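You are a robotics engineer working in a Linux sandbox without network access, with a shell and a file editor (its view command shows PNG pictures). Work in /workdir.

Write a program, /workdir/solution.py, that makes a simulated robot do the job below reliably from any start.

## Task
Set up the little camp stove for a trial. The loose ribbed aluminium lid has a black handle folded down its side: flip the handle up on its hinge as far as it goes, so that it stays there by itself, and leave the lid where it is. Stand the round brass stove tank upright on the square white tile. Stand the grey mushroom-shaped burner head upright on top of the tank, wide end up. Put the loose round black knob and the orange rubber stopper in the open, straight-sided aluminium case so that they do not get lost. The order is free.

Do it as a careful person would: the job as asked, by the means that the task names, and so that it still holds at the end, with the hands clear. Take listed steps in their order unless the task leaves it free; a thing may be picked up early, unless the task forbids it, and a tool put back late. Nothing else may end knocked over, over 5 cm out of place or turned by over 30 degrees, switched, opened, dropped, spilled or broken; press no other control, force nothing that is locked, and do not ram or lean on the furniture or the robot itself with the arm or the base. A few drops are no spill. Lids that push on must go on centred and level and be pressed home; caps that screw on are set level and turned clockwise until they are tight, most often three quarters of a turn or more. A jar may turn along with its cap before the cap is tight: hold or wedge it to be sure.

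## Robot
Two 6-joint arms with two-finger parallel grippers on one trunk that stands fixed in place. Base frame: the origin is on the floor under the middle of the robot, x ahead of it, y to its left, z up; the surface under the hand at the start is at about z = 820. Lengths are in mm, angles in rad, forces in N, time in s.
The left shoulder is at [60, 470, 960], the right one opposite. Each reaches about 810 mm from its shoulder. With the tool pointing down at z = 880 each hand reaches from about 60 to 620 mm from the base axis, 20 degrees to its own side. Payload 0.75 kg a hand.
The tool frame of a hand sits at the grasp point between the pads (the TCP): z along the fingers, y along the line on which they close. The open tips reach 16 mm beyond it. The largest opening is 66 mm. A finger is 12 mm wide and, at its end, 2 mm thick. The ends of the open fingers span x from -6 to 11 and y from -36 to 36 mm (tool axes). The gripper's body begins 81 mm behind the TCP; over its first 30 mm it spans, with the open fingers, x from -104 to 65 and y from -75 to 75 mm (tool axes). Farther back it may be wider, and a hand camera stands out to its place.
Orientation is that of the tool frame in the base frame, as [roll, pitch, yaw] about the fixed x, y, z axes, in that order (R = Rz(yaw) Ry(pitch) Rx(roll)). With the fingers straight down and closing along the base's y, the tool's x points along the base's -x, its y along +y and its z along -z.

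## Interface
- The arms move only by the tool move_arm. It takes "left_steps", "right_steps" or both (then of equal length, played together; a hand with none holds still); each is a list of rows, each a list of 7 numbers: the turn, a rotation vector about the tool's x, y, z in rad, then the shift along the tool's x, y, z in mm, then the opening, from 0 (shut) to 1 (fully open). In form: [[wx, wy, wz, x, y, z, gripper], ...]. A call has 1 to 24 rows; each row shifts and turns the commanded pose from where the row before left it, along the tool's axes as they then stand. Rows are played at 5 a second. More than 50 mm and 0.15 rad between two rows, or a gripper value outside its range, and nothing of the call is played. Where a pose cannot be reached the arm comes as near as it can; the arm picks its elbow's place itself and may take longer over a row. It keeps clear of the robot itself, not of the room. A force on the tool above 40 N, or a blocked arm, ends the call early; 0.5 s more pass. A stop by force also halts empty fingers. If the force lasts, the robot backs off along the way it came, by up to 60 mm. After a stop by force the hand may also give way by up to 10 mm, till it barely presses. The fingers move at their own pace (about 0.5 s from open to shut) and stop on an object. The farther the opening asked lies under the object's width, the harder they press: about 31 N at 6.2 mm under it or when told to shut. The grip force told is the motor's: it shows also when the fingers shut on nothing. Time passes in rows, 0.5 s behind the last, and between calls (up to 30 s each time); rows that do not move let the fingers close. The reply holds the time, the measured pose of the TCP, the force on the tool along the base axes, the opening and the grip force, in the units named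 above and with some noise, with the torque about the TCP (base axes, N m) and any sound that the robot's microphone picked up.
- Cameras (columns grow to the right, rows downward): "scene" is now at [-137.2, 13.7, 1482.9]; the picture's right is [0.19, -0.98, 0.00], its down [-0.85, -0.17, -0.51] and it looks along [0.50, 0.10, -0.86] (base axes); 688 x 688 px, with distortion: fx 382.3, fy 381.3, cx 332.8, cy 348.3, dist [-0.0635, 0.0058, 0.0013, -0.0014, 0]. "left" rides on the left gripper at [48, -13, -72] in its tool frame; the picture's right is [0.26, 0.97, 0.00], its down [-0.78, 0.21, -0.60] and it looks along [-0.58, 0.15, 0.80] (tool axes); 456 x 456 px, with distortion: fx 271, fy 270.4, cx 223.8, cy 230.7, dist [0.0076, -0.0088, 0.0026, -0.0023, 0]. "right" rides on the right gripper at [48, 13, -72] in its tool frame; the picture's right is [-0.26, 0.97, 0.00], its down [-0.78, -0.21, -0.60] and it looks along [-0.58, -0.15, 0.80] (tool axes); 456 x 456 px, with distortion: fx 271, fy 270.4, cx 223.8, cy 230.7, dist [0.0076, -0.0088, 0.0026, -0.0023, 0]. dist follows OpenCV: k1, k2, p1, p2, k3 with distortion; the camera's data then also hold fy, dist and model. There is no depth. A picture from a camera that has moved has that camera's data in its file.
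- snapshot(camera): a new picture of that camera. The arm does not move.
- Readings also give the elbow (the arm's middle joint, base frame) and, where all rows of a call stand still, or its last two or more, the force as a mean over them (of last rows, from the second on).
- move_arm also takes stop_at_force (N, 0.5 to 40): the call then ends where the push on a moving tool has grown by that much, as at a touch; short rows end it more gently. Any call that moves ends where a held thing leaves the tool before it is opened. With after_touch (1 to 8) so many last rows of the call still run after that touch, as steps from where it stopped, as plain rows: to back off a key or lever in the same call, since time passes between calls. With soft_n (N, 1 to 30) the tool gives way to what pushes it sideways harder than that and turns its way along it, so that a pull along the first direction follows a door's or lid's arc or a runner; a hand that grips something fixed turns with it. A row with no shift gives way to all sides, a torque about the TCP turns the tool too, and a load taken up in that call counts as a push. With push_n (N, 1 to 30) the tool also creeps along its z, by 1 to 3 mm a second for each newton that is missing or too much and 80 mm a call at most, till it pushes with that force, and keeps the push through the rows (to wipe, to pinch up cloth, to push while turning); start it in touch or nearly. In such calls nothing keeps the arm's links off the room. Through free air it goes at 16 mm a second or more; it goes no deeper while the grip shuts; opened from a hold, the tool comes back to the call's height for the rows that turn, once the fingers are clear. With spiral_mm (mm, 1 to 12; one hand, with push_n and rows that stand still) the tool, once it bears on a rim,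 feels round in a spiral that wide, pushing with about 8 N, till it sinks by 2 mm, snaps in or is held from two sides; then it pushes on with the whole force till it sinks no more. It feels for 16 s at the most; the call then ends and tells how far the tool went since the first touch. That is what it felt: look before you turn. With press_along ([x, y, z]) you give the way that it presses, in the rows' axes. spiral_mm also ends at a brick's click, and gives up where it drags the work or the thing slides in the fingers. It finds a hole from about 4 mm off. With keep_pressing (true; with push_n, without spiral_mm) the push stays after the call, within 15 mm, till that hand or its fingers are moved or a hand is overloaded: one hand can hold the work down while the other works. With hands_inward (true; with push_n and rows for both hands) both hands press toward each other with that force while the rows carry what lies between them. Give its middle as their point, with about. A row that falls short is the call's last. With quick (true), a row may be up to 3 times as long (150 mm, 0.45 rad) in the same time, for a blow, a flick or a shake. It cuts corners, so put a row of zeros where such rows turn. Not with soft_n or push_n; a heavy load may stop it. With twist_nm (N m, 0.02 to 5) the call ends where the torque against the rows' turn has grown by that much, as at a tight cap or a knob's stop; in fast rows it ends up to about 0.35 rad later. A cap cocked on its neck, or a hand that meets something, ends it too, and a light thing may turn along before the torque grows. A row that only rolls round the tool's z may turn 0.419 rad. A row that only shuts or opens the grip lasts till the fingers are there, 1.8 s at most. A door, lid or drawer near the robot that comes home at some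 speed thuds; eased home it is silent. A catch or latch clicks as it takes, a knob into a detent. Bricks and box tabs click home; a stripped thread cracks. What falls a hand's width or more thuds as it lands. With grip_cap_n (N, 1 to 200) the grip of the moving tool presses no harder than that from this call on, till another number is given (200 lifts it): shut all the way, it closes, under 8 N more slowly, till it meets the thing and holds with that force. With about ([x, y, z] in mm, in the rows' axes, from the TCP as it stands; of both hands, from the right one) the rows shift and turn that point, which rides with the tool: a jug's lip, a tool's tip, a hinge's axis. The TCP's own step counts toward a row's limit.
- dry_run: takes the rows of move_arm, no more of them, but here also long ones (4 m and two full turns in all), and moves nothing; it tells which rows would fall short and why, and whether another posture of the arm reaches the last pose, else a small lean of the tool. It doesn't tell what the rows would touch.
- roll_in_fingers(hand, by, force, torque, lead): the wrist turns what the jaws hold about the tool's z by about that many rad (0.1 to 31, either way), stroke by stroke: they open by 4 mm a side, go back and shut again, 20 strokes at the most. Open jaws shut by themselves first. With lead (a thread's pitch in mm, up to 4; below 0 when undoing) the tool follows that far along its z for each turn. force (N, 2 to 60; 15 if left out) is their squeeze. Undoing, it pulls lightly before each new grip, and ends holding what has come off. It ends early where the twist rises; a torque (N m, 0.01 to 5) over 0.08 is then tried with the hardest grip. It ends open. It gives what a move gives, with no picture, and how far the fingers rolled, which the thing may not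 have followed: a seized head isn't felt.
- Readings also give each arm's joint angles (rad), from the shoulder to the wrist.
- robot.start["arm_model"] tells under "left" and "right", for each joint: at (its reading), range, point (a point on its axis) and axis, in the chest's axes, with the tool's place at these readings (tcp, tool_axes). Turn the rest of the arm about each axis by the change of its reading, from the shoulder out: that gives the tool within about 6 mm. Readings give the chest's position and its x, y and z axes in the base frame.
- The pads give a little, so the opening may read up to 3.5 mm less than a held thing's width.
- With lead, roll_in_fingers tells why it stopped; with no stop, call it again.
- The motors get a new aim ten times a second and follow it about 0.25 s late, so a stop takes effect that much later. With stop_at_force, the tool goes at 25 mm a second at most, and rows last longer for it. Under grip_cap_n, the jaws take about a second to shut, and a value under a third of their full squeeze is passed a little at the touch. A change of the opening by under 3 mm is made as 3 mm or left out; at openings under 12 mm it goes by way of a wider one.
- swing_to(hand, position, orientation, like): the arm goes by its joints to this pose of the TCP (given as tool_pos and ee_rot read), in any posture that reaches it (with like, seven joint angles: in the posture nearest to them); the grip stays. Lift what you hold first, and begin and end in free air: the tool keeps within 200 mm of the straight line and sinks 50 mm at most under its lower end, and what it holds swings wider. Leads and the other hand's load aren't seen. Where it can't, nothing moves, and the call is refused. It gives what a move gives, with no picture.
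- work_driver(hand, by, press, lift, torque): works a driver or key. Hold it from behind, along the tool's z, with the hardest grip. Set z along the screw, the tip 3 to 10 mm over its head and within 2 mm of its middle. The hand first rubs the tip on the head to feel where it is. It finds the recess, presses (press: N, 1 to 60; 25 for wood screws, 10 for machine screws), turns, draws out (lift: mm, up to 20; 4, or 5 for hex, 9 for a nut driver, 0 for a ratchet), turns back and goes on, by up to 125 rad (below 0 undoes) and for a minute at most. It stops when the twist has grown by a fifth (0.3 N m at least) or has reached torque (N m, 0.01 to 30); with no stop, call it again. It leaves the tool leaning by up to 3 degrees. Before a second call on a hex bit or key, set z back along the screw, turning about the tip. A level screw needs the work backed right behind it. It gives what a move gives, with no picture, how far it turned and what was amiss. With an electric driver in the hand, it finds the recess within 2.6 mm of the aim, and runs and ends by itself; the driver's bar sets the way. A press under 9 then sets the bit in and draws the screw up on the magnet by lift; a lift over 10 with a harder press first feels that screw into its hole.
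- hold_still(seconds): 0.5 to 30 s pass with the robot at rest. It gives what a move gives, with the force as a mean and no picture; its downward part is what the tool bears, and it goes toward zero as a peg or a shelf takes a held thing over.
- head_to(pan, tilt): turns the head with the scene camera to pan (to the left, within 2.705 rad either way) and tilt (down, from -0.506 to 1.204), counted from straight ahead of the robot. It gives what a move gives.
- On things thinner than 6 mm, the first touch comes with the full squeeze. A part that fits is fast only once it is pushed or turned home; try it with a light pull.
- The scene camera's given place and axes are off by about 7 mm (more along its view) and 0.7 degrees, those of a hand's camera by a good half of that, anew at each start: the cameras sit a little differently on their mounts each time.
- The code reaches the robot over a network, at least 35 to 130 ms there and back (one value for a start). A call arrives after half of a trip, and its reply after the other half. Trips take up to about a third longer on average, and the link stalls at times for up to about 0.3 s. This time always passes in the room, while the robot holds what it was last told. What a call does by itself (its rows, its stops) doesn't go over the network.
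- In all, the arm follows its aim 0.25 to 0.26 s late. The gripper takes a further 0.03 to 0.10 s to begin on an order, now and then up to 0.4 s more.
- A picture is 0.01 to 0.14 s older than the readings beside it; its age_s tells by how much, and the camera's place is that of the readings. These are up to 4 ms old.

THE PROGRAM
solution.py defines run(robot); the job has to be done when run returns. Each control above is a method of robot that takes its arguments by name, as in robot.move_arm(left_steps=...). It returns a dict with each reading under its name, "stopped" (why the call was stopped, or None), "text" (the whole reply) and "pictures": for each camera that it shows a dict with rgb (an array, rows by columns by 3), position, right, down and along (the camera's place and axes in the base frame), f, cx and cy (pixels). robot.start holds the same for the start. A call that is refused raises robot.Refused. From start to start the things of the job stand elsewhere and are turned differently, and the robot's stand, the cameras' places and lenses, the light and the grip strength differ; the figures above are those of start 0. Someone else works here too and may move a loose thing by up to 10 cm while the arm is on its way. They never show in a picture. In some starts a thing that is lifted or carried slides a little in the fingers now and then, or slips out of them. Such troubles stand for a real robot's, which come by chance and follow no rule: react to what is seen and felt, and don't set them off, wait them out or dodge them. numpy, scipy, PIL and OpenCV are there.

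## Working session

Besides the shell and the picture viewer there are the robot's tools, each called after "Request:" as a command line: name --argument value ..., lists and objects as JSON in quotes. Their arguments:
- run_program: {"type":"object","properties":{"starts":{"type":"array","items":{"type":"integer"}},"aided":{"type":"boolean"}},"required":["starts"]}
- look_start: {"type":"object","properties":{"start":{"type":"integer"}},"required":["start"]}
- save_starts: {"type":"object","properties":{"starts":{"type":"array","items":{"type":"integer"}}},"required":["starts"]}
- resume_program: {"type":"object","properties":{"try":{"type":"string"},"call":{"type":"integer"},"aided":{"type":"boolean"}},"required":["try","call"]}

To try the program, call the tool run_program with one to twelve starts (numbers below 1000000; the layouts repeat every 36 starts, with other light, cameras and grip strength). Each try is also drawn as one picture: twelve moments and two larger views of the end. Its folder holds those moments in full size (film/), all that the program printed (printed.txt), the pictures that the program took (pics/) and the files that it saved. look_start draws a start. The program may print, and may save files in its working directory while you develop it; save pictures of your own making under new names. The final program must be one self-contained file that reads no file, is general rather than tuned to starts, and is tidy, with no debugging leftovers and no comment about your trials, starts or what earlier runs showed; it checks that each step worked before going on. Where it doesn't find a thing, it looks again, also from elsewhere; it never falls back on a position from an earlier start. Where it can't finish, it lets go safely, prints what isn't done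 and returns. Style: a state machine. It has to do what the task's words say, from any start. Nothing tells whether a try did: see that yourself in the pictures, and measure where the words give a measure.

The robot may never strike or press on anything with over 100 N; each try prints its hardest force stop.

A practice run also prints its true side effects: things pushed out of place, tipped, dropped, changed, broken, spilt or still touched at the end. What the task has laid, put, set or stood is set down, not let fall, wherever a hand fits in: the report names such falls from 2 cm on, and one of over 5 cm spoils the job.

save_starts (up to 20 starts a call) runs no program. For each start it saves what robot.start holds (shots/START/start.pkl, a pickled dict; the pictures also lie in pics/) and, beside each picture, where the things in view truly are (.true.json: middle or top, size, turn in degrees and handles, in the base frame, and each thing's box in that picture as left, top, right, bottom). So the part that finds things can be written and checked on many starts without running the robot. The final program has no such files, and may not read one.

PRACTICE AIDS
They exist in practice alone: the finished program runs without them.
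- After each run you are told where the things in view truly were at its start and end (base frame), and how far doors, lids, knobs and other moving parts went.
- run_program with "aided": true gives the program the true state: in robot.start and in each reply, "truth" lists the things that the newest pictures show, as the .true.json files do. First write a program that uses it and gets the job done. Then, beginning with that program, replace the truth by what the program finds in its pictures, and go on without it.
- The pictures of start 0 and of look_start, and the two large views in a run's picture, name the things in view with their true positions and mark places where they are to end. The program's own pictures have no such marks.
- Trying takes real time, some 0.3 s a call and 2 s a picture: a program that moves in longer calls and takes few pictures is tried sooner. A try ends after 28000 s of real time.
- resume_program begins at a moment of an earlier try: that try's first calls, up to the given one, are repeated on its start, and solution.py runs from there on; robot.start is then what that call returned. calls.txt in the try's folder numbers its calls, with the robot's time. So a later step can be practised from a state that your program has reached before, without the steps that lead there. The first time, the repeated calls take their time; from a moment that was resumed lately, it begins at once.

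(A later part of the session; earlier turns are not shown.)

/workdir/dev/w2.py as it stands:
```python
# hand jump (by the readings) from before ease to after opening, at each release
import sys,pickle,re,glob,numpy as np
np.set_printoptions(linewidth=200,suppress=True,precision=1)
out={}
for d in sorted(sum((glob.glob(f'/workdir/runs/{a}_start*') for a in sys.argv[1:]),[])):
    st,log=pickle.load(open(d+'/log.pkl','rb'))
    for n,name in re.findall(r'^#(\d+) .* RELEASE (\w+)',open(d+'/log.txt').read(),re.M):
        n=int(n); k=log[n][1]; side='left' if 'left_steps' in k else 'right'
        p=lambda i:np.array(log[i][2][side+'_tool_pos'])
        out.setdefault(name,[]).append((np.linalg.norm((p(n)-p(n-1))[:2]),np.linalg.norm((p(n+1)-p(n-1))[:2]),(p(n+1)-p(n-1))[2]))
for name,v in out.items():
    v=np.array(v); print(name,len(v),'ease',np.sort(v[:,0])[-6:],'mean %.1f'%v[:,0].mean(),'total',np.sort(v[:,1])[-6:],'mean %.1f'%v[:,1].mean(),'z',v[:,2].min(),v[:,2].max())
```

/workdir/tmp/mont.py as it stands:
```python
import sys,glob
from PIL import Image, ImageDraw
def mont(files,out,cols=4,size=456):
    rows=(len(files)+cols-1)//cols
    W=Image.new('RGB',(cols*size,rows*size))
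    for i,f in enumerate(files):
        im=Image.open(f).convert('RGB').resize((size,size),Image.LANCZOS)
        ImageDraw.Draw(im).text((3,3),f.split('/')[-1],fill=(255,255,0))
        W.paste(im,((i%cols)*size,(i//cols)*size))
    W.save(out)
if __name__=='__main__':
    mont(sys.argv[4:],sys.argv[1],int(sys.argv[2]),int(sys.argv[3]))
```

Request:
run_program --starts '[2040,2041,2042,2043,2044,2045,2046,2047,2048,2049,2050,2051]' --aided false

```text
start 2040: the program ran to its end; ended at 463 s after 273 calls; force stops 0; side effects: none; picture: runs/022_start2040/film.png
truly, at the start (base frame, mm): stove case handle middle [388.0, -112.0, 860.0], turned to -0.0 degrees (shut 0.0, open 90.0); stove knob middle [340.0, -157.0, 829.0], turned 66.0 degrees; ribbed stove case middle [460.0, 111.0, 857.0], turned -130.0 degrees; rubber stopper middle [313.0, 117.0, 833.0], turned -115.0 degrees; small brass stove tank middle [315.0, 34.0, 853.0], turned -118.0 degrees; glue drip tile middle [333.0, 361.0, 823.0], turned -33.0 degrees; stove burner head middle [312.0, 184.0, 845.0], turned 47.0 degrees; ribbed stove case cover middle [440.0, -100.0, 849.0], turned -90.0 degrees; brass hand pump middle [580.0, 70.0, 830.0], turned 90.0 degrees; pump plunger middle [580.0, 0.0, 830.0], slid to 0.0 (shut 0.0, open 90.0); wire brush middle [500.0, -320.0, 840.0], turned -82.0 degrees; lighter trigger middle [624.0, -9.0, 829.0], slid to -0.0 (shut 0.0, open 9.0)
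truly, at the end (base frame, mm): stove case handle middle [352.0, -115.0, 828.0], turned to 90.0 degrees (shut 0.0, open 90.0); ribbed stove case middle [424.0, 96.0, 857.0], turned -128.0 degrees; rubber stopper middle [437.0, 122.0, 837.0], turned -19.0 degrees; small brass stove tank middle [335.0, 360.0, 859.0], turned -84.0 degrees; glue drip tile middle [333.0, 361.0, 823.0], turned -33.0 degrees; stove burner head middle [335.0, 359.0, 917.0], turned 74.0 degrees; wire brush middle [500.0, -320.0, 840.0], turned -82.0 degrees; filler cap middle [613.0, 397.0, 968.0], turned -90.0 degrees; ribbed stove case cover middle [442.0, -92.0, 849.0], turned -88.0 degrees
truly, parts that move: stove case handle turns from 0 (shut) to 90 (open) degrees: -0 at the start, -0 to 90 on the way, 90 at the end; pump plunger slides from 0 (shut) to 90 (open) mm: 0 at the start, 0 to 0 on the way, 0 at the end; lighter trigger slides from 0 (shut) to 9 (open) mm: -0 at the start, -0 to -0 on the way, -0 at the end; generator jam nut turns from 0 (shut) to 1440 (open) degrees: 0 at the start, 0 to 0 on the way, 0 at the end; fuel valve wheel turns from 0 (shut) to 180 (open) degrees: 0 at the start, 0 to 0 on the way, 0 at the end; lantern bail turns from 0 (shut) to 160 (open) degrees: -0 at the start, -0 to -0 on the way, -0 at the end
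set_down: the knob does not come down to its place
calls 273 t 463.3 real 699 cpu 79

start 2041: the program ran to its end; ended at 373 s after 225 calls; force stops 0; side effects: none; picture: runs/022_start2041/film.png
truly, at the start (base frame, mm): stove case handle middle [388.0, -161.0, 860.0], turned to -0.0 degrees (shut 0.0, open 90.0); stove knob middle [336.0, -199.0, 829.0], turned -8.0 degrees; ribbed stove case middle [442.0, 30.0, 857.0], turned -11.0 degrees; rubber stopper middle [291.0, 22.0, 833.0], turned 127.0 degrees; small brass stove tank middle [318.0, -81.0, 853.0], turned 142.0 degrees; glue drip tile middle [348.0, 283.0, 823.0], turned 6.0 degrees; stove burner head middle [428.0, 172.0, 845.0], turned -73.0 degrees; ribbed stove case cover middle [440.0, -150.0, 849.0], turned -90.0 degrees; pump plunger middle [580.0, -50.0, 830.0], slid to 0.0 (shut 0.0, open 90.0); wire brush middle [500.0, -370.0, 840.0], turned -82.0 degrees; brass hand pump middle [580.0, 20.0, 830.0], turned 90.0 degrees; lighter trigger middle [624.0, -59.0, 829.0], slid to -0.0 (shut 0.0, open 9.0); long gas lighter middle [636.0, -83.0, 829.0], turned -90.0 degrees; filler cap middle [613.0, 347.0, 968.0], turned -90.0 degrees
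truly, at the end (base frame, mm): stove case handle middle [354.0, -163.0, 828.0], turned to 90.0 degrees (shut 0.0, open 90.0); stove knob middle [450.0, 29.0, 833.0], turned 26.0 degrees; ribbed stove case middle [438.0, 29.0, 857.0], turned -8.0 degrees; rubber stopper middle [438.0, 37.0, 855.0], turned 142.0 degrees; small brass stove tank middle [349.0, 282.0, 859.0], turned 175.0 degrees; glue drip tile middle [348.0, 283.0, 823.0], turned 6.0 degrees; stove burner head middle [348.0, 281.0, 917.0], turned -44.0 degrees; wire brush middle [500.0, -370.0, 840.0], turned -82.0 degrees; filler cap middle [613.0, 347.0, 968.0], turned -90.0 degrees; ribbed stove case cover middle [445.0, -142.0, 849.0], turned -90.0 degrees
truly, parts that move: stove case handle turns from 0 (shut) to 90 (open) degrees: -0 at the start, -0 to 90 on the way, 90 at the end; pump plunger slides from 0 (shut) to 90 (open) mm: 0 at the start, 0 to 0 on the way, 0 at the end; lighter trigger slides from 0 (shut) to 9 (open) mm: -0 at the start, -0 to -0 on the way, -0 at the end; fuel valve wheel turns from 0 (shut) to 180 (open) degrees: 0 at the start, 0 to 0 on the way, 0 at the end; lantern bail turns from 0 (shut) to 160 (open) degrees: -0 at the start, -0 to -0 on the way, -0 at the end; generator jam nut turns from 0 (shut) to 1440 (open) degrees: 0 at the start, 0 to 0 on the way, 0 at the end
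calls 225 t 372.9 real 590 cpu 63

start 2042: the program ran to its end; ended at 381 s after 218 calls; force stops 0; side effects: none; picture: runs/022_start2042/film.png
truly, at the start (base frame, mm): stove case handle middle [338.0, -212.0, 860.0], turned to -0.0 degrees (shut 0.0, open 90.0); stove knob middle [289.0, -211.0, 829.0], turned 48.0 degrees; ribbed stove case middle [416.0, 9.0, 857.0], turned 164.0 degrees; rubber stopper middle [265.0, 8.0, 833.0], turned -157.0 degrees; small brass stove tank middle [280.0, -62.0, 853.0], turned 100.0 degrees; glue drip tile middle [306.0, 298.0, 823.0], turned 49.0 degrees; stove burner head middle [247.0, 90.0, 845.0], turned -106.0 degrees; ribbed stove case cover middle [390.0, -200.0, 849.0], turned -90.0 degrees; pump plunger middle [530.0, -100.0, 830.0], slid to 0.0 (shut 0.0, open 90.0); brass hand pump middle [530.0, -30.0, 830.0], turned 90.0 degrees; lighter trigger middle [574.0, -109.0, 829.0], slid to -0.0 (shut 0.0, open 9.0); wire brush middle [450.0, -420.0, 840.0], turned -82.0 degrees; long gas lighter middle [586.0, -133.0, 829.0], turned -90.0 degrees; filler cap middle [563.0, 297.0, 968.0], turned -90.0 degrees; fuel valve wheel middle [654.0, 224.0, 989.0], turned to 0.0 degrees (shut 0.0, open 180.0); looped generator tube middle [630.0, 296.0, 1069.0], turned -90.0 degrees
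truly, at the end (base frame, mm): stove case handle middle [305.0, -214.0, 828.0], turned to 90.0 degrees (shut 0.0, open 90.0); stove knob middle [425.0, 11.0, 833.0], turned 37.0 degrees; ribbed stove case middle [416.0, 7.0, 857.0], turned 164.0 degrees; small brass stove tank middle [307.0, 297.0, 859.0], turned 133.0 degrees; glue drip tile middle [306.0, 298.0, 823.0], turned 49.0 degrees; stove burner head middle [307.0, 297.0, 917.0], turned -77.0 degrees; wire brush middle [450.0, -420.0, 840.0], turned -82.0 degrees; ribbed stove case cover middle [395.0, -190.0, 849.0], turned -87.0 degrees; filler cap middle [563.0, 297.0, 968.0], turned -90.0 degrees; looped generator tube middle [630.0, 296.0, 1069.0], turned -90.0 degrees; lantern mantle middle [651.0, 324.0, 1089.0], turned -90.0 degrees; generator jam nut middle [642.0, 293.0, 1023.0], turned to 0.0 degrees (shut 0.0, open 1440.0); lantern mantle middle [651.0, 281.0, 1088.0], turned -90.0 degrees
truly, parts that move: stove case handle turns from 0 (shut) to 90 (open) degrees: -0 at the start, -0 to 90 on the way, 90 at the end; pump plunger slides from 0 (shut) to 90 (open) mm: 0 at the start, 0 to 0 on the way, 0 at the end; lighter trigger slides from 0 (shut) to 9 (open) mm: -0 at the start, -0 to -0 on the way, -0 at the end; fuel valve wheel turns from 0 (shut) to 180 (open) degrees: 0 at the start, 0 to 0 on the way, 0 at the end; generator jam nut turns from 0 (shut) to 1440 (open) degrees: 0 at the start, 0 to 0 on the way, 0 at the end; lantern bail turns from 0 (shut) to 160 (open) degrees: -0 at the start, -0 to -0 on the way, -0 at the end
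approach: the knob does not lie as it seemed to
calls 218 t 380.5 real 590 cpu 66

start 2043: the program ran to its end; ended at 399 s after 230 calls; force stops 0; side effects: none; picture: runs/022_start2043/film.png
truly, at the start (base frame, mm): stove case handle middle [388.0, -112.0, 860.0], turned to -0.0 degrees (shut 0.0, open 90.0); stove knob middle [312.0, -123.0, 829.0], turned -177.0 degrees; ribbed stove case middle [467.0, 65.0, 857.0], turned 175.0 degrees; rubber stopper middle [324.0, 93.0, 833.0], turned -16.0 degrees; small brass stove tank middle [331.0, -11.0, 853.0], turned -95.0 degrees; glue drip tile middle [380.0, 300.0, 823.0], turned -142.0 degrees; stove burner head middle [324.0, 191.0, 845.0], turned 133.0 degrees; ribbed stove case cover middle [440.0, -100.0, 849.0], turned -90.0 degrees; brass hand pump middle [580.0, 70.0, 830.0], turned 90.0 degrees; filler cap middle [613.0, 397.0, 968.0], turned -90.0 degrees; pump plunger middle [580.0, 0.0, 830.0], slid to 0.0 (shut 0.0, open 90.0); wire brush middle [500.0, -320.0, 840.0], turned -82.0 degrees; lighter trigger middle [624.0, -9.0, 829.0], slid to -0.0 (shut 0.0, open 9.0); fuel valve wheel middle [704.0, 324.0, 989.0], turned to 0.0 degrees (shut 0.0, open 180.0)
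truly, at the end (base frame, mm): stove case handle middle [350.0, -110.0, 828.0], turned to 90.0 degrees (shut 0.0, open 90.0); stove knob middle [474.0, 66.0, 833.0], turned -156.0 degrees; ribbed stove case middle [466.0, 65.0, 857.0], turned 175.0 degrees; rubber stopper middle [468.0, 76.0, 855.0], turned -31.0 degrees; small brass stove tank middle [381.0, 299.0, 859.0], turned -63.0 degrees; glue drip tile middle [380.0, 300.0, 823.0], turned -142.0 degrees; stove burner head middle [383.0, 299.0, 917.0], turned 152.0 degrees; wire brush middle [500.0, -320.0, 840.0], turned -82.0 degrees; filler cap middle [613.0, 397.0, 968.0], turned -90.0 degrees; ribbed stove case cover middle [441.0, -92.0, 849.0], turned -92.0 degrees
truly, parts that move: stove case handle turns from 0 (shut) to 90 (open) degrees: -0 at the start, -0 to 90 on the way, 90 at the end; pump plunger slides from 0 (shut) to 90 (open) mm: 0 at the start, 0 to 0 on the way, 0 at the end; lighter trigger slides from 0 (shut) to 9 (open) mm: -0 at the start, -0 to -0 on the way, -0 at the end; fuel valve wheel turns from 0 (shut) to 180 (open) degrees: 0 at the start, 0 to 0 on the way, 0 at the end; lantern bail turns from 0 (shut) to 160 (open) degrees: -0 at the start, -0 to -0 on the way, -0 at the end
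calls 230 t 398.4 real 614 cpu 68

start 2044: the program ran to its end; ended at 407 s after 231 calls; force stops 0; side effects: none; picture: runs/022_start2044/film.png
truly, at the start (base frame, mm): stove case handle middle [388.0, -162.0, 860.0], turned to -0.0 degrees (shut 0.0, open 90.0); stove knob middle [321.0, -159.0, 829.0], turned 38.0 degrees; ribbed stove case middle [451.0, 78.0, 857.0], turned -162.0 degrees; rubber stopper middle [342.0, 19.0, 833.0], turned -109.0 degrees; small brass stove tank middle [327.0, -64.0, 853.0], turned -30.0 degrees; glue drip tile middle [359.0, 345.0, 823.0], turned -31.0 degrees; stove burner head middle [311.0, 168.0, 845.0], turned 79.0 degrees; ribbed stove case cover middle [440.0, -150.0, 849.0], turned -90.0 degrees; brass hand pump middle [580.0, 20.0, 830.0], turned 90.0 degrees; pump plunger middle [580.0, -50.0, 830.0], slid to 0.0 (shut 0.0, open 90.0); filler cap middle [613.0, 347.0, 968.0], turned -90.0 degrees
truly, at the end (base frame, mm): stove case handle middle [346.0, -163.0, 828.0], turned to 90.0 degrees (shut 0.0, open 90.0); stove knob middle [460.0, 80.0, 833.0], turned 58.0 degrees; ribbed stove case middle [450.0, 79.0, 857.0], turned -163.0 degrees; small brass stove tank middle [360.0, 345.0, 859.0], turned 11.0 degrees; glue drip tile middle [359.0, 345.0, 823.0], turned -31.0 degrees; stove burner head middle [360.0, 345.0, 917.0], turned 107.0 degrees; wire brush middle [500.0, -370.0, 840.0], turned -82.0 degrees; filler cap middle [613.0, 347.0, 968.0], turned -90.0 degrees; ribbed stove case cover middle [434.0, -132.0, 849.0], turned -83.0 degrees
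truly, parts that move: stove case handle turns from 0 (shut) to 90 (open) degrees: -0 at the start, -0 to 90 on the way, 90 at the end; pump plunger slides from 0 (shut) to 90 (open) mm: 0 at the start, 0 to 0 on the way, 0 at the end; lighter trigger slides from 0 (shut) to 9 (open) mm: -0 at the start, -0 to -0 on the way, -0 at the end; fuel valve wheel turns from 0 (shut) to 180 (open) degrees: 0 at the start, 0 to 0 on the way, 0 at the end; lantern bail turns from 0 (shut) to 160 (open) degrees: -0 at the start, -0 to -0 on the way, -0 at the end; generator jam nut turns from 0 (shut) to 1440 (open) degrees: 0 at the start, 0 to 0 on the way, 0 at the end
calls 231 t 406.8 real 622 cpu 69

start 2045: the program ran to its end; ended at 459 s after 269 calls; force stops 0; side effects: none; picture: runs/022_start2045/film.png
truly, at the start (base frame, mm): stove case handle middle [338.0, -162.0, 860.0], turned to -0.0 degrees (shut 0.0, open 90.0); stove knob middle [257.0, -154.0, 829.0], turned -135.0 degrees; ribbed stove case middle [428.0, 61.0, 857.0], turned 56.0 degrees; rubber stopper middle [254.0, 100.0, 833.0], turned -91.0 degrees; small brass stove tank middle [260.0, -70.0, 853.0], turned 91.0 degrees; glue drip tile middle [300.0, 330.0, 823.0], turned 171.0 degrees; stove burner head middle [281.0, 172.0, 845.0], turned -94.0 degrees; ribbed stove case cover middle [390.0, -150.0, 849.0], turned -90.0 degrees; brass hand pump middle [530.0, 20.0, 830.0], turned 90.0 degrees; pump plunger middle [530.0, -50.0, 830.0], slid to 0.0 (shut 0.0, open 90.0); filler cap middle [563.0, 347.0, 968.0], turned -90.0 degrees; lighter trigger middle [574.0, -59.0, 829.0], slid to -0.0 (shut 0.0, open 9.0); wire brush middle [450.0, -370.0, 840.0],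 turned -82.0 degrees; long gas lighter middle [586.0, -83.0, 829.0], turned -90.0 degrees; fuel valve wheel middle [654.0, 274.0, 989.0], turned to 0.0 degrees (shut 0.0, open 180.0); looped generator tube middle [630.0, 346.0, 1069.0], turned -90.0 degrees
truly, at the end (base frame, mm): stove case handle middle [304.0, -170.0, 828.0], turned to 90.0 degrees (shut 0.0, open 90.0); ribbed stove case middle [428.0, 59.0, 857.0], turned 54.0 degrees; rubber stopper middle [431.0, 53.0, 855.0], turned -168.0 degrees; small brass stove tank middle [301.0, 329.0, 859.0], turned 121.0 degrees; glue drip tile middle [300.0, 330.0, 823.0], turned 171.0 degrees; stove burner head middle [302.0, 328.0, 917.0], turned -71.0 degrees; wire brush middle [450.0, -370.0, 840.0], turned -82.0 degrees; filler cap middle [563.0, 347.0, 968.0], turned -90.0 degrees; ribbed stove case cover middle [394.0, -147.0, 849.0], turned -88.0 degrees; looped generator tube middle [630.0, 346.0, 1069.0], turned -90.0 degrees; lantern mantle middle [651.0, 374.0, 1089.0], turned -90.0 degrees; lantern mantle middle [651.0, 331.0, 1088.0], turned -90.0 degrees; pressure lantern middle [640.0, 350.0, 1052.0], turned -90.0 degrees; fuel valve wheel middle [654.0, 274.0, 989.0], turned to 0.0 degrees (shut 0.0, open 180.0)
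truly, parts that move: stove case handle turns from 0 (shut) to 90 (open) degrees: -0 at the start, -0 to 90 on the way, 90 at the end; pump plunger slides from 0 (shut) to 90 (open) mm: 0 at the start, 0 to 0 on the way, 0 at the end; lighter trigger slides from 0 (shut) to 9 (open) mm: -0 at the start, -0 to -0 on the way, -0 at the end; fuel valve wheel turns from 0 (shut) to 180 (open) degrees: 0 at the start, 0 to 0 on the way, 0 at the end; generator jam nut turns from 0 (shut) to 1440 (open) degrees: 0 at the start, 0 to 0 on the way, 0 at the end; lantern bail turns from 0 (shut) to 160 (open) degrees: -0 at the start, -0 to -0 on the way, -0 at the end
approach: something has moved
calls 269 t 458.7 real 741 cpu 78

start 2046: the program ran to its end; ended at 412 s after 231 calls; force stops 0; side effects: none; picture: runs/022_start2046/film.png
truly, at the start (base frame, mm): stove case handle middle [338.0, -112.0, 860.0], turned to -0.0 degrees (shut 0.0, open 90.0); stove knob middle [255.0, -140.0, 829.0], turned -99.0 degrees; ribbed stove case middle [389.0, 160.0, 857.0], turned 82.0 degrees; rubber stopper middle [375.0, 38.0, 833.0], turned 4.0 degrees; small brass stove tank middle [254.0, -25.0, 853.0], turned 168.0 degrees; glue drip tile middle [307.0, 395.0, 823.0], turned -88.0 degrees; stove burner head middle [248.0, 235.0, 845.0], turned -101.0 degrees; ribbed stove case cover middle [390.0, -100.0, 849.0], turned -90.0 degrees; pump plunger middle [530.0, 0.0, 830.0], slid to 0.0 (shut 0.0, open 90.0); brass hand pump middle [530.0, 70.0, 830.0], turned 90.0 degrees; lighter trigger middle [574.0, -9.0, 829.0], slid to -0.0 (shut 0.0, open 9.0); long gas lighter middle [586.0, -33.0, 829.0], turned -90.0 degrees; wire brush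 middle [450.0, -320.0, 840.0], turned -82.0 degrees; filler cap middle [563.0, 397.0, 968.0], turned -90.0 degrees
truly, at the end (base frame, mm): stove case handle middle [304.0, -120.0, 828.0], turned to 90.0 degrees (shut 0.0, open 90.0); ribbed stove case middle [388.0, 160.0, 857.0], turned 82.0 degrees; rubber stopper middle [386.0, 154.0, 855.0], turned -48.0 degrees; small brass stove tank middle [308.0, 394.0, 859.0], turned -140.0 degrees; glue drip tile middle [307.0, 395.0, 823.0], turned -88.0 degrees; stove burner head middle [309.0, 394.0, 917.0], turned -67.0 degrees; wire brush middle [450.0, -320.0, 840.0], turned -82.0 degrees; filler cap middle [563.0, 397.0, 968.0], turned -90.0 degrees; looped generator tube middle [630.0, 396.0, 1069.0], turned -90.0 degrees; ribbed stove case cover middle [394.0, -96.0, 849.0], turned -87.0 degrees; lantern mantle middle [651.0, 424.0, 1089.0], turned -90.0 degrees; lantern mantle middle [651.0, 381.0, 1088.0], turned -90.0 degrees; pressure lantern middle [640.0, 400.0, 1052.0], turned -90.0 degrees; fuel valve wheel middle [654.0, 324.0, 989.0], turned to 0.0 degrees (shut 0.0, open 180.0); lantern bail middle [670.0, 358.0, 1003.0], turned to -0.0 degrees (shut 0.0, open 160.0)
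truly, parts that move: stove case handle turns from 0 (shut) to 90 (open) degrees: -0 at the start, -0 to 90 on the way, 90 at the end; pump plunger slides from 0 (shut) to 90 (open) mm: 0 at the start, 0 to 0 on the way, 0 at the end; lighter trigger slides from 0 (shut) to 9 (open) mm: -0 at the start, -0 to -0 on the way, -0 at the end; fuel valve wheel turns from 0 (shut) to 180 (open) degrees: 0 at the start, 0 to 0 on the way, 0 at the end; lantern bail turns from 0 (shut) to 160 (open) degrees: -0 at the start, -0 to -0 on the way, -0 at the end
calls 231 t 411.7 real 620 cpu 64

start 2047: the program ran to its end; ended at 413 s after 239 calls; force stops 0; side effects: none; picture: runs/022_start2047/film.png
truly, at the start (base frame, mm): stove case handle middle [338.0, -161.0, 860.0], turned to -0.0 degrees (shut 0.0, open 90.0); stove knob middle [271.0, -169.0, 829.0], turned -101.0 degrees; ribbed stove case middle [406.0, 47.0, 857.0], turned -3.0 degrees; rubber stopper middle [241.0, 34.0, 833.0], turned 81.0 degrees; small brass stove tank middle [263.0, -39.0, 853.0], turned 13.0 degrees; glue drip tile middle [375.0, 299.0, 823.0], turned -150.0 degrees; stove burner head middle [273.0, 99.0, 845.0], turned 13.0 degrees; ribbed stove case cover middle [390.0, -150.0, 849.0], turned -90.0 degrees; wire brush middle [450.0, -370.0, 840.0], turned -82.0 degrees; pump plunger middle [530.0, -50.0, 830.0], slid to 0.0 (shut 0.0, open 90.0); lighter trigger middle [574.0, -59.0, 829.0], slid to -0.0 (shut 0.0, open 9.0); brass hand pump middle [530.0, 20.0, 830.0], turned 90.0 degrees; long gas lighter middle [586.0, -83.0, 829.0], turned -90.0 degrees; filler cap middle [563.0, 347.0, 968.0], turned -90.0 degrees; fuel valve wheel middle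 [654.0, 274.0, 989.0], turned to 0.0 degrees (shut 0.0, open 180.0); lantern mantle middle [651.0, 331.0, 1088.0], turned -90.0 degrees
truly, at the end (base frame, mm): stove case handle middle [301.0, -166.0, 828.0], turned to 90.0 degrees (shut 0.0, open 90.0); stove knob middle [406.0, 40.0, 833.0], turned -114.0 degrees; ribbed stove case middle [406.0, 47.0, 857.0], turned -3.0 degrees; rubber stopper middle [399.0, 79.0, 837.0], turned 69.0 degrees; small brass stove tank middle [374.0, 298.0, 859.0], turned 40.0 degrees; glue drip tile middle [375.0, 299.0, 823.0], turned -150.0 degrees; stove burner head middle [376.0, 298.0, 917.0], turned 27.0 degrees; wire brush middle [450.0, -370.0, 840.0], turned -82.0 degrees; filler cap middle [563.0, 347.0, 968.0], turned -90.0 degrees; ribbed stove case cover middle [391.0, -141.0, 849.0], turned -87.0 degrees; looped generator tube middle [630.0, 346.0, 1069.0], turned -90.0 degrees; generator jam nut middle [642.0, 344.0, 1023.0], turned to 0.0 degrees (shut 0.0, open 1440.0); lantern mantle middle [651.0, 374.0, 1089.0], turned -90.0 degrees; lantern mantle middle [651.0, 331.0, 1088.0], turned -90.0 degrees; pressure lantern middle [640.0, 350.0, 1052.0], turned -90.0 degrees
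truly, parts that move: stove case handle turns from 0 (shut) to 90 (open) degrees: -0 at the start, -0 to 90 on the way, 90 at the end; pump plunger slides from 0 (shut) to 90 (open) mm: 0 at the start, 0 to 0 on the way, 0 at the end; lighter trigger slides from 0 (shut) to 9 (open) mm: -0 at the start, -0 to -0 on the way, -0 at the end; fuel valve wheel turns from 0 (shut) to 180 (open) degrees: 0 at the start, 0 to 0 on the way, 0 at the end; lantern bail turns from 0 (shut) to 160 (open) degrees: -0 at the start, -0 to -0 on the way, -0 at the end; generator jam nut turns from 0 (shut) to 1440 (open) degrees: 0 at the start, 0 to 0 on the way, 0 at the end
calls 239 t 412.6 real 643 cpu 72

start 2048: the program ran to its end; ended at 401 s after 241 calls; force stops 0; side effects: none; picture: runs/022_start2048/film.png
truly, at the start (base frame, mm): stove case handle middle [338.0, -161.0, 860.0], turned to -0.0 degrees (shut 0.0, open 90.0); stove knob middle [273.0, -154.0, 829.0], turned 138.0 degrees; ribbed stove case middle [433.0, 17.0, 857.0], turned -62.0 degrees; rubber stopper middle [272.0, 36.0, 833.0], turned -114.0 degrees; small brass stove tank middle [265.0, -60.0, 853.0], turned 90.0 degrees; glue drip tile middle [295.0, 248.0, 823.0], turned 180.0 degrees; stove burner head middle [320.0, 137.0, 845.0], turned 71.0 degrees; ribbed stove case cover middle [390.0, -150.0, 849.0], turned -90.0 degrees; brass hand pump middle [530.0, 20.0, 830.0], turned 90.0 degrees; pump plunger middle [530.0, -50.0, 830.0], slid to 0.0 (shut 0.0, open 90.0); wire brush middle [450.0, -370.0, 840.0], turned -82.0 degrees; lighter trigger middle [574.0, -59.0, 829.0], slid to -0.0 (shut 0.0, open 9.0); long gas lighter middle [586.0, -83.0, 829.0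], turned -90.0 degrees; fuel valve wheel middle [654.0, 274.0, 989.0], turned to 0.0 degrees (shut 0.0, open 180.0)
truly, at the end (base frame, mm): stove case handle middle [308.0, -167.0, 828.0], turned to 90.0 degrees (shut 0.0, open 90.0); stove knob middle [431.0, 29.0, 833.0], turned 173.0 degrees; ribbed stove case middle [432.0, 18.0, 857.0], turned -63.0 degrees; rubber stopper middle [443.0, -5.0, 837.0], turned -136.0 degrees; small brass stove tank middle [295.0, 247.0, 859.0], turned 56.0 degrees; glue drip tile middle [295.0, 248.0, 823.0], turned 180.0 degrees; stove burner head middle [296.0, 246.0, 917.0], turned 80.0 degrees; wire brush middle [450.0, -370.0, 840.0], turned -82.0 degrees; filler cap middle [563.0, 347.0, 968.0], turned -90.0 degrees; ribbed stove case cover middle [399.0, -145.0, 849.0], turned -89.0 degrees; looped generator tube middle [630.0, 346.0, 1069.0], turned -90.0 degrees; lantern mantle middle [651.0, 374.0, 1089.0], turned -90.0 degrees; lantern mantle middle [651.0, 331.0, 1088.0], turned -90.0 degrees; pressure lantern middle [640.0, 350.0, 1052.0], turned -90.0 degrees; fuel valve wheel middle [654.0, 274.0, 989.0], turned to 0.0 degrees (shut 0.0, open 180.0); lantern bail middle [670.0, 308.0, 1003.0], turned to -0.0 degrees (shut 0.0, open 160.0)
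truly, parts that move: stove case handle turns from 0 (shut) to 90 (open) degrees: -0 at the start, -0 to 90 on the way, 90 at the end; pump plunger slides from 0 (shut) to 90 (open) mm: 0 at the start, 0 to 0 on the way, 0 at the end; lighter trigger slides from 0 (shut) to 9 (open) mm: -0 at the start, -0 to -0 on the way, -0 at the end; fuel valve wheel turns from 0 (shut) to 180 (open) degrees: 0 at the start, 0 to 0 on the way, 0 at the end; lantern bail turns from 0 (shut) to 160 (open) degrees: -0 at the start, -0 to -0 on the way, -0 at the end; generator jam nut turns from 0 (shut) to 1440 (open) degrees: 0 at the start, 0 to 0 on the way, 0 at the end
approach: the tank has moved
calls 241 t 400.7 real 668 cpu 71

start 2049: the program ran to its end; ended at 560 s after 303 calls; force stops 0; side effects: ribbed tin handle was not taken as far as it goes; picture: runs/022_start2049/film.png
truly, at the start (base frame, mm): stove case handle middle [388.0, -162.0, 860.0], turned to -0.0 degrees (shut 0.0, open 90.0); stove knob middle [296.0, -151.0, 829.0], turned 134.0 degrees; ribbed stove case middle [424.0, 125.0, 857.0], turned 160.0 degrees; rubber stopper middle [284.0, 116.0, 833.0], turned 106.0 degrees; small brass stove tank middle [328.0, -39.0, 853.0], turned 131.0 degrees; glue drip tile middle [469.0, 369.0, 823.0], turned -59.0 degrees; stove burner head middle [335.0, 296.0, 845.0], turned 40.0 degrees; ribbed stove case cover middle [440.0, -150.0, 849.0], turned -90.0 degrees; filler cap middle [613.0, 347.0, 968.0], turned -90.0 degrees; brass hand pump middle [580.0, 20.0, 830.0], turned 90.0 degrees; looped generator tube middle [680.0, 346.0, 1069.0], turned -90.0 degrees; fuel valve wheel middle [704.0, 274.0, 989.0], turned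 to 0.0 degrees (shut 0.0, open 180.0); pump plunger middle [580.0, -50.0, 830.0], slid to 0.0 (shut 0.0, open 90.0); lantern mantle middle [701.0, 331.0, 1088.0], turned -90.0 degrees; lantern bail middle [720.0, 308.0, 1003.0], turned to -0.0 degrees (shut 0.0, open 160.0); wire brush middle [500.0, -370.0, 840.0], turned -82.0 degrees
truly, at the end (base frame, mm): stove case handle middle [388.0, -162.0, 860.0], turned to -0.0 degrees (shut 0.0, open 90.0); ribbed stove case middle [423.0, 123.0, 857.0], turned 161.0 degrees; rubber stopper middle [405.0, 126.0, 855.0], turned 137.0 degrees; small brass stove tank middle [471.0, 368.0, 859.0], turned 145.0 degrees; glue drip tile middle [470.0, 369.0, 823.0], turned -59.0 degrees; stove burner head middle [471.0, 368.0, 917.0], turned 14.0 degrees; wire brush middle [500.0, -370.0, 840.0], turned -82.0 degrees; filler cap middle [613.0, 347.0, 968.0], turned -90.0 degrees; ribbed stove case cover middle [440.0, -150.0, 849.0], turned -90.0 degrees
truly, parts that move: stove case handle turns from 0 (shut) to 90 (open) degrees: -0 at the start, -0 to -0 on the way, -0 at the end; fuel valve wheel turns from 0 (shut) to 180 (open) degrees: 0 at the start, 0 to 0 on the way, 0 at the end; pump plunger slides from 0 (shut) to 90 (open) mm: 0 at the start, 0 to 0 on the way, 0 at the end; lantern bail turns from 0 (shut) to 160 (open) degrees: -0 at the start, -0 to -0 on the way, -0 at the end; lighter trigger slides from 0 (shut) to 9 (open) mm: -0 at the start, -0 to -0 on the way, -0 at the end; generator jam nut turns from 0 (shut) to 1440 (open) degrees: 0 at the start, 0 to 0 on the way, 0 at the end
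carry: the right arm stopped: stopped in row 5 (right hand): the held thing left the tool; the commanded pose is now the measured one
approach: something has moved
view_handle: the handle is not seen
view_handle: the handle is not seen
view_handle: the handle is not seen
view_handle: the handle is not seen
view_handle: the handle is not seen
view_handle: the handle is not seen
view_handle: the handle is not seen
view_handle: the handle is not seen
not done: the lid's handle is not seen at its stop
calls 303 t 559.9 real 847 cpu 108

start 2050: the program ran to its end; ended at 383 s after 222 calls; force stops 0; side effects: none; picture: runs/022_start2050/film.png
truly, at the start (base frame, mm): stove case handle middle [338.0, -161.0, 860.0], turned to -0.0 degrees (shut 0.0, open 90.0); stove knob middle [281.0, -134.0, 829.0], turned 106.0 degrees; ribbed stove case middle [434.0, 20.0, 857.0], turned 169.0 degrees; rubber stopper middle [301.0, 48.0, 833.0], turned 67.0 degrees; small brass stove tank middle [300.0, -37.0, 853.0], turned -17.0 degrees; glue drip tile middle [425.0, 185.0, 823.0], turned -177.0 degrees; stove burner head middle [269.0, 232.0, 845.0], turned 98.0 degrees; ribbed stove case cover middle [390.0, -150.0, 849.0], turned -90.0 degrees; brass hand pump middle [530.0, 20.0, 830.0], turned 90.0 degrees; pump plunger middle [530.0, -50.0, 830.0], slid to 0.0 (shut 0.0, open 90.0); filler cap middle [563.0, 347.0, 968.0], turned -90.0 degrees; lighter trigger middle [574.0, -59.0, 829.0], slid to -0.0 (shut 0.0, open 9.0); long gas lighter middle [586.0, -83.0, 829.0], turned -90.0 degrees; fuel valve wheel middle [654.0, 274.0, 989.0], turned to 0.0 degrees (shut 0.0, open 180.0); looped generator tube middle [630.0, 346.0, 1069.0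], turned -90.0 degrees; wire brush middle [450.0, -370.0, 840.0], turned -82.0 degrees
truly, at the end (base frame, mm): stove case handle middle [300.0, -164.0, 829.0], turned to 89.8 degrees (shut 0.0, open 90.0); stove knob middle [439.0, 6.0, 833.0], turned 90.0 degrees; ribbed stove case middle [435.0, 18.0, 857.0], turned 170.0 degrees; rubber stopper middle [440.0, 45.0, 837.0], turned 56.0 degrees; small brass stove tank middle [427.0, 186.0, 859.0], turned -7.0 degrees; glue drip tile middle [425.0, 185.0, 823.0], turned -177.0 degrees; stove burner head middle [427.0, 186.0, 917.0], turned 56.0 degrees; wire brush middle [450.0, -370.0, 840.0], turned -82.0 degrees; filler cap middle [563.0, 347.0, 968.0], turned -90.0 degrees; ribbed stove case cover middle [391.0, -144.0, 849.0], turned -90.0 degrees; looped generator tube middle [630.0, 346.0, 1069.0], turned -90.0 degrees; lantern mantle middle [651.0, 374.0, 1089.0], turned -90.0 degrees; lantern mantle middle [651.0, 331.0, 1088.0], turned -90.0 degrees; pressure lantern middle [640.0, 350.0, 1052.0], turned -90.0 degrees; fuel valve wheel middle [654.0, 274.0, 989.0], turned to 0.0 degrees (shut 0.0, open 180.0)
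truly, parts that move: stove case handle turns from 0 (shut) to 90 (open) degrees: -0 at the start, -0 to 90 on the way, 89.8 at the end; pump plunger slides from 0 (shut) to 90 (open) mm: 0 at the start, 0 to 0 on the way, 0 at the end; lighter trigger slides from 0 (shut) to 9 (open) mm: -0 at the start, -0 to -0 on the way, -0 at the end; fuel valve wheel turns from 0 (shut) to 180 (open) degrees: 0 at the start, 0 to 0 on the way, 0 at the end; generator jam nut turns from 0 (shut) to 1440 (open) degrees: 0 at the start, 0 to 0 on the way, 0 at the end; lantern bail turns from 0 (shut) to 160 (open) degrees: -0 at the start, -0 to -0 on the way, -0 at the end
calls 222 t 383.0 real 607 cpu 65

start 2051: the program ran to its end; ended at 388 s after 221 calls; force stops 0; side effects: none; picture: runs/022_start2051/film.png
truly, at the start (base frame, mm): stove case handle middle [338.0, -211.0, 860.0], turned to -0.0 degrees (shut 0.0, open 90.0); stove knob middle [285.0, -185.0, 829.0], turned -141.0 degrees; ribbed stove case middle [420.0, -42.0, 857.0], turned -23.0 degrees; rubber stopper middle [287.0, 76.0, 833.0], turned 22.0 degrees; small brass stove tank middle [268.0, -85.0, 853.0], turned 52.0 degrees; glue drip tile middle [418.0, 213.0, 823.0], turned 52.0 degrees; stove burner head middle [300.0, 203.0, 845.0], turned -22.0 degrees; ribbed stove case cover middle [390.0, -200.0, 849.0], turned -90.0 degrees; pump plunger middle [530.0, -100.0, 830.0], slid to 0.0 (shut 0.0, open 90.0); brass hand pump middle [530.0, -30.0, 830.0], turned 90.0 degrees; lighter trigger middle [574.0, -109.0, 829.0], slid to -0.0 (shut 0.0, open 9.0); long gas lighter middle [586.0, -133.0, 829.0], turned -90.0 degrees; filler cap middle [563.0, 297.0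, 968.0], turned -90.0 degrees; wire brush middle [450.0, -420.0, 840.0], turned -82.0 degrees; fuel valve wheel middle [654.0, 224.0, 989.0], turned to 0.0 degrees (shut 0.0, open 180.0); looped generator tube middle [630.0, 296.0, 1069.0], turned -90.0 degrees
truly, at the end (base frame, mm): stove case handle middle [306.0, -224.0, 828.0], turned to 90.0 degrees (shut 0.0, open 90.0); stove knob middle [428.0, -42.0, 833.0], turned -79.0 degrees; ribbed stove case middle [422.0, -39.0, 857.0], turned -23.0 degrees; small brass stove tank middle [417.0, 213.0, 859.0], turned 70.0 degrees; glue drip tile middle [418.0, 213.0, 823.0], turned 52.0 degrees; stove burner head middle [417.0, 214.0, 917.0], turned -65.0 degrees; wire brush middle [450.0, -420.0, 840.0], turned -82.0 degrees; ribbed stove case cover middle [396.0, -200.0, 849.0], turned -88.0 degrees; filler cap middle [563.0, 297.0, 968.0], turned -90.0 degrees; looped generator tube middle [630.0, 296.0, 1069.0], turned -90.0 degrees; lantern mantle middle [651.0, 324.0, 1089.0], turned -90.0 degrees; lantern mantle middle [651.0, 281.0, 1088.0], turned -90.0 degrees
truly, parts that move: stove case handle turns from 0 (shut) to 90 (open) degrees: -0 at the start, -0 to 90 on the way, 90 at the end; pump plunger slides from 0 (shut) to 90 (open) mm: 0 at the start, 0 to 0 on the way, 0 at the end; lighter trigger slides from 0 (shut) to 9 (open) mm: -0 at the start, -0 to -0 on the way, -0 at the end; fuel valve wheel turns from 0 (shut) to 180 (open) degrees: 0 at the start, 0 to 0 on the way, 0 at the end; generator jam nut turns from 0 (shut) to 1440 (open) degrees: 0 at the start, 0 to 0 on the way, 0 at the end; lantern bail turns from 0 (shut) to 160 (open) degrees: -0 at the start, -0 to -0 on the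 way, -0 at the end
calls 221 t 387.5 real 593 cpu 65
```

```bash
cd /workdir && grep -v '^    #\|^    open' runs/022_start2049/log.txt | cut -c1-190 | grep 'scene\|est \|#0 \|TROUBLE' | head -40; python3 dev/w2.py 022;  cd runs/022_start2049 && python3 /workdir/tmp/mont.py /workdir/tmp/m.png 2 688 ov000_scene.jpg ov004_scene.jpg
```

```text
#0 t=0 cpu=1 BEGIN 
  #0 look scene:  ; he91 MISSING case
  #0 look left: ti0 ta10 li15 st8 he11 ; ca91 MISSING lid
  #0 look right: ta21 kn38 ; ta100 kn98 MISSING lid
#0 t=0 cpu=9 SURVEY 
  #4 look scene: ti100 ta100 li47 ca73 st100 kn100 he87
   est  ti[470.9 377.2 823. ] ta[332.8 -37.  853. ] li[491.3 141.2 848.3] ca[428.  130.1 857.5] st[286.9 120.1 832.9] kn[ 300.5 -150.4  829. ] he[337.7 303.2 845. ]
  #41 look scene: ti100 ta98 li53 ca71 st100 kn100 he93
   est  ti[476.5 373.9 823. ] ta[477.9 372.9 859. ] li[494.7 138.2 848.3] ca[431.7 127.4 857.5] st[291.1 118.7 832.9] kn[ 303.3 -151.7  829. ] he[342.6 300.7 845. ]
   TROUBLE Trouble('the right arm stopped: stopped in row 5 (right hand): the held thing left the tool; the commanded pose is now the measured one')
  #63 look scene: ti100 ta98 li52 ca73 st100 he91 ; kn85
   est  ti[476.2 374.6 823. ] ta[477.7 373.6 859. ] li[493.6 138.8 848.3] ca[431.1 127.9 857.5] st[290.6 119.6 832.9] kn[ 309.8 -137.7  829. ] he[342.2 301.4 845. ]
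  #117 look scene: ti100 ta98 li54 ca76 st100 he87
   est  ti[475.2 374.5 823. ] ta[477.  373.7 859. ] li[492.6 139.2 848.3] ca[429.7 127.2 857.5] st[290.2 119.6 832.9] kn[411.  127.6 832.9] he[341.4 300.  845. ]
   TROUBLE Trouble('something has moved')
  #128 look scene: ti100 ta98 li51 ca70 st100 he91
   est  ti[474.8 374.3 823. ] ta[476.8 373.6 859. ] li[492.2 139.  848.3] ca[429.7 127.  857.5] st[330.  199.7 832.9] kn[411.  127.5 832.9] he[341.2 299.9 845. ]
  #163 look scene: ti100 ta98 li49 ca70 st100 he93
   est  ti[474.4 373.2 823. ] ta[476.2 373.4 859. ] li[491.9 139.2 848.3] ca[430.1 127.2 857.4] st[411.9 129.7 854.8] kn[411.5 128.  832.9] he[340.2 300.7 845. ]
  #204 look scene: ti100 ta100 li49 ca70 st100 he71
   est  ti[474.6 373.5 822.9] ta[476.1 372.6 859. ] li[491.5 139.  848.3] ca[430.1 127.1 857.4] st[411.8 129.7 854.8] kn[411.5 128.  832.9] he[475.9 372.9 917. ]
   TROUBLE Trouble('the handle is not seen')
  #216 look scene: ti100 ta100 li47 ca75 st100 he70
   est  ti[474.5 373.5 822.9] ta[476.2 372.6 859. ] li[491.3 138.9 848.3] ca[430.2 127.  857.4] st[411.7 129.7 854.8] kn[411.4 127.9 832.9] he[476.1 372.9 917. ]
   TROUBLE Trouble('the handle is not seen')
  #228 look scene: ti100 ta100 li44 ca72 st100 he70
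   est  ti[474.4 373.5 822.9] ta[476.2 372.6 859. ] li[491.2 138.8 848.3] ca[430.3 126.9 857.4] st[411.8 129.8 854.8] kn[411.4 127.9 832.9] he[476.3 373.  917. ]
   TROUBLE Trouble('the handle is not seen')
  #240 look scene: ti100 ta100 li46 ca77 st100 he72
   est  ti[474.2 373.4 822.9] ta[476.2 372.6 859. ] li[491.  138.7 848.3] ca[430.4 126.9 857.4] st[411.7 129.8 854.8] kn[411.4 127.9 832.9] he[476.5 373.  917. ]
   TROUBLE Trouble('the handle is not seen')
  #252 look scene: ti100 ta100 li42 ca75 st100 he74 ; ti100 ta100 ca75 st100 he74
   est  ti[474.1 373.4 822.9] ta[476.3 372.6 859. ] li[490.9 138.6 848.3] ca[430.5 126.8 857.4] st[411.7 129.8 854.8] kn[411.4 127.9 832.9] he[476.7 373.  917. ]
   TROUBLE Trouble('the handle is not seen')
  #265 look scene: ti100 ta100 li43 ca74 st100 he74
   est  ti[473.9 373.3 822.9] ta[476.3 372.6 859. ] li[490.7 138.6 848.3] ca[430.6 126.8 857.4] st[411.8 129.9 854.8] kn[411.4 127.9 832.9] he[476.8 373.  917. ]
   TROUBLE Trouble('the handle is not seen')
  #277 look scene: ti100 ta100 li40 ca74 st100 he73 ; ti100 ta100 ca74 st100 he73
   est  ti[473.8 373.3 822.9] ta[476.3 372.6 859. ] li[490.6 138.6 848.3] ca[430.6 126.8 857.4] st[411.8 129.9 854.8] kn[411.4 127.9 832.9] he[477.  373.1 917. ]
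   TROUBLE Trouble('the handle is not seen')
tank 12 ease [0.2 0.2 0.2 0.3 0.3 0.5] mean 0.2 total [0.4 0.4 0.5 0.6 0.7 0.9] mean 0.4 z -0.6999999999999318 0.2999999999999545
knob 15 ease [0.5 0.6 0.9 0.9 1.1 1.5] mean 0.5 total [0.9 0.9 1.  1.1 1.5 1.6] mean 0.6 z -1.400000000000091 5.399999999999977
stopper 12 ease [0.5 0.5 0.6 0.7 0.9 1. ] mean 0.5 total [0.7 0.7 0.7 0.9 1.  1.2] mean 0.7 z -0.6000000000000227 2.2999999999999545
head 12 ease [0.2 0.2 0.2 0.2 0.3 0.4] mean 0.2 total [0.3 0.4 0.4 0.6 0.9 1.6] mean 0.4 z 0.0 0.39999999999997726
```

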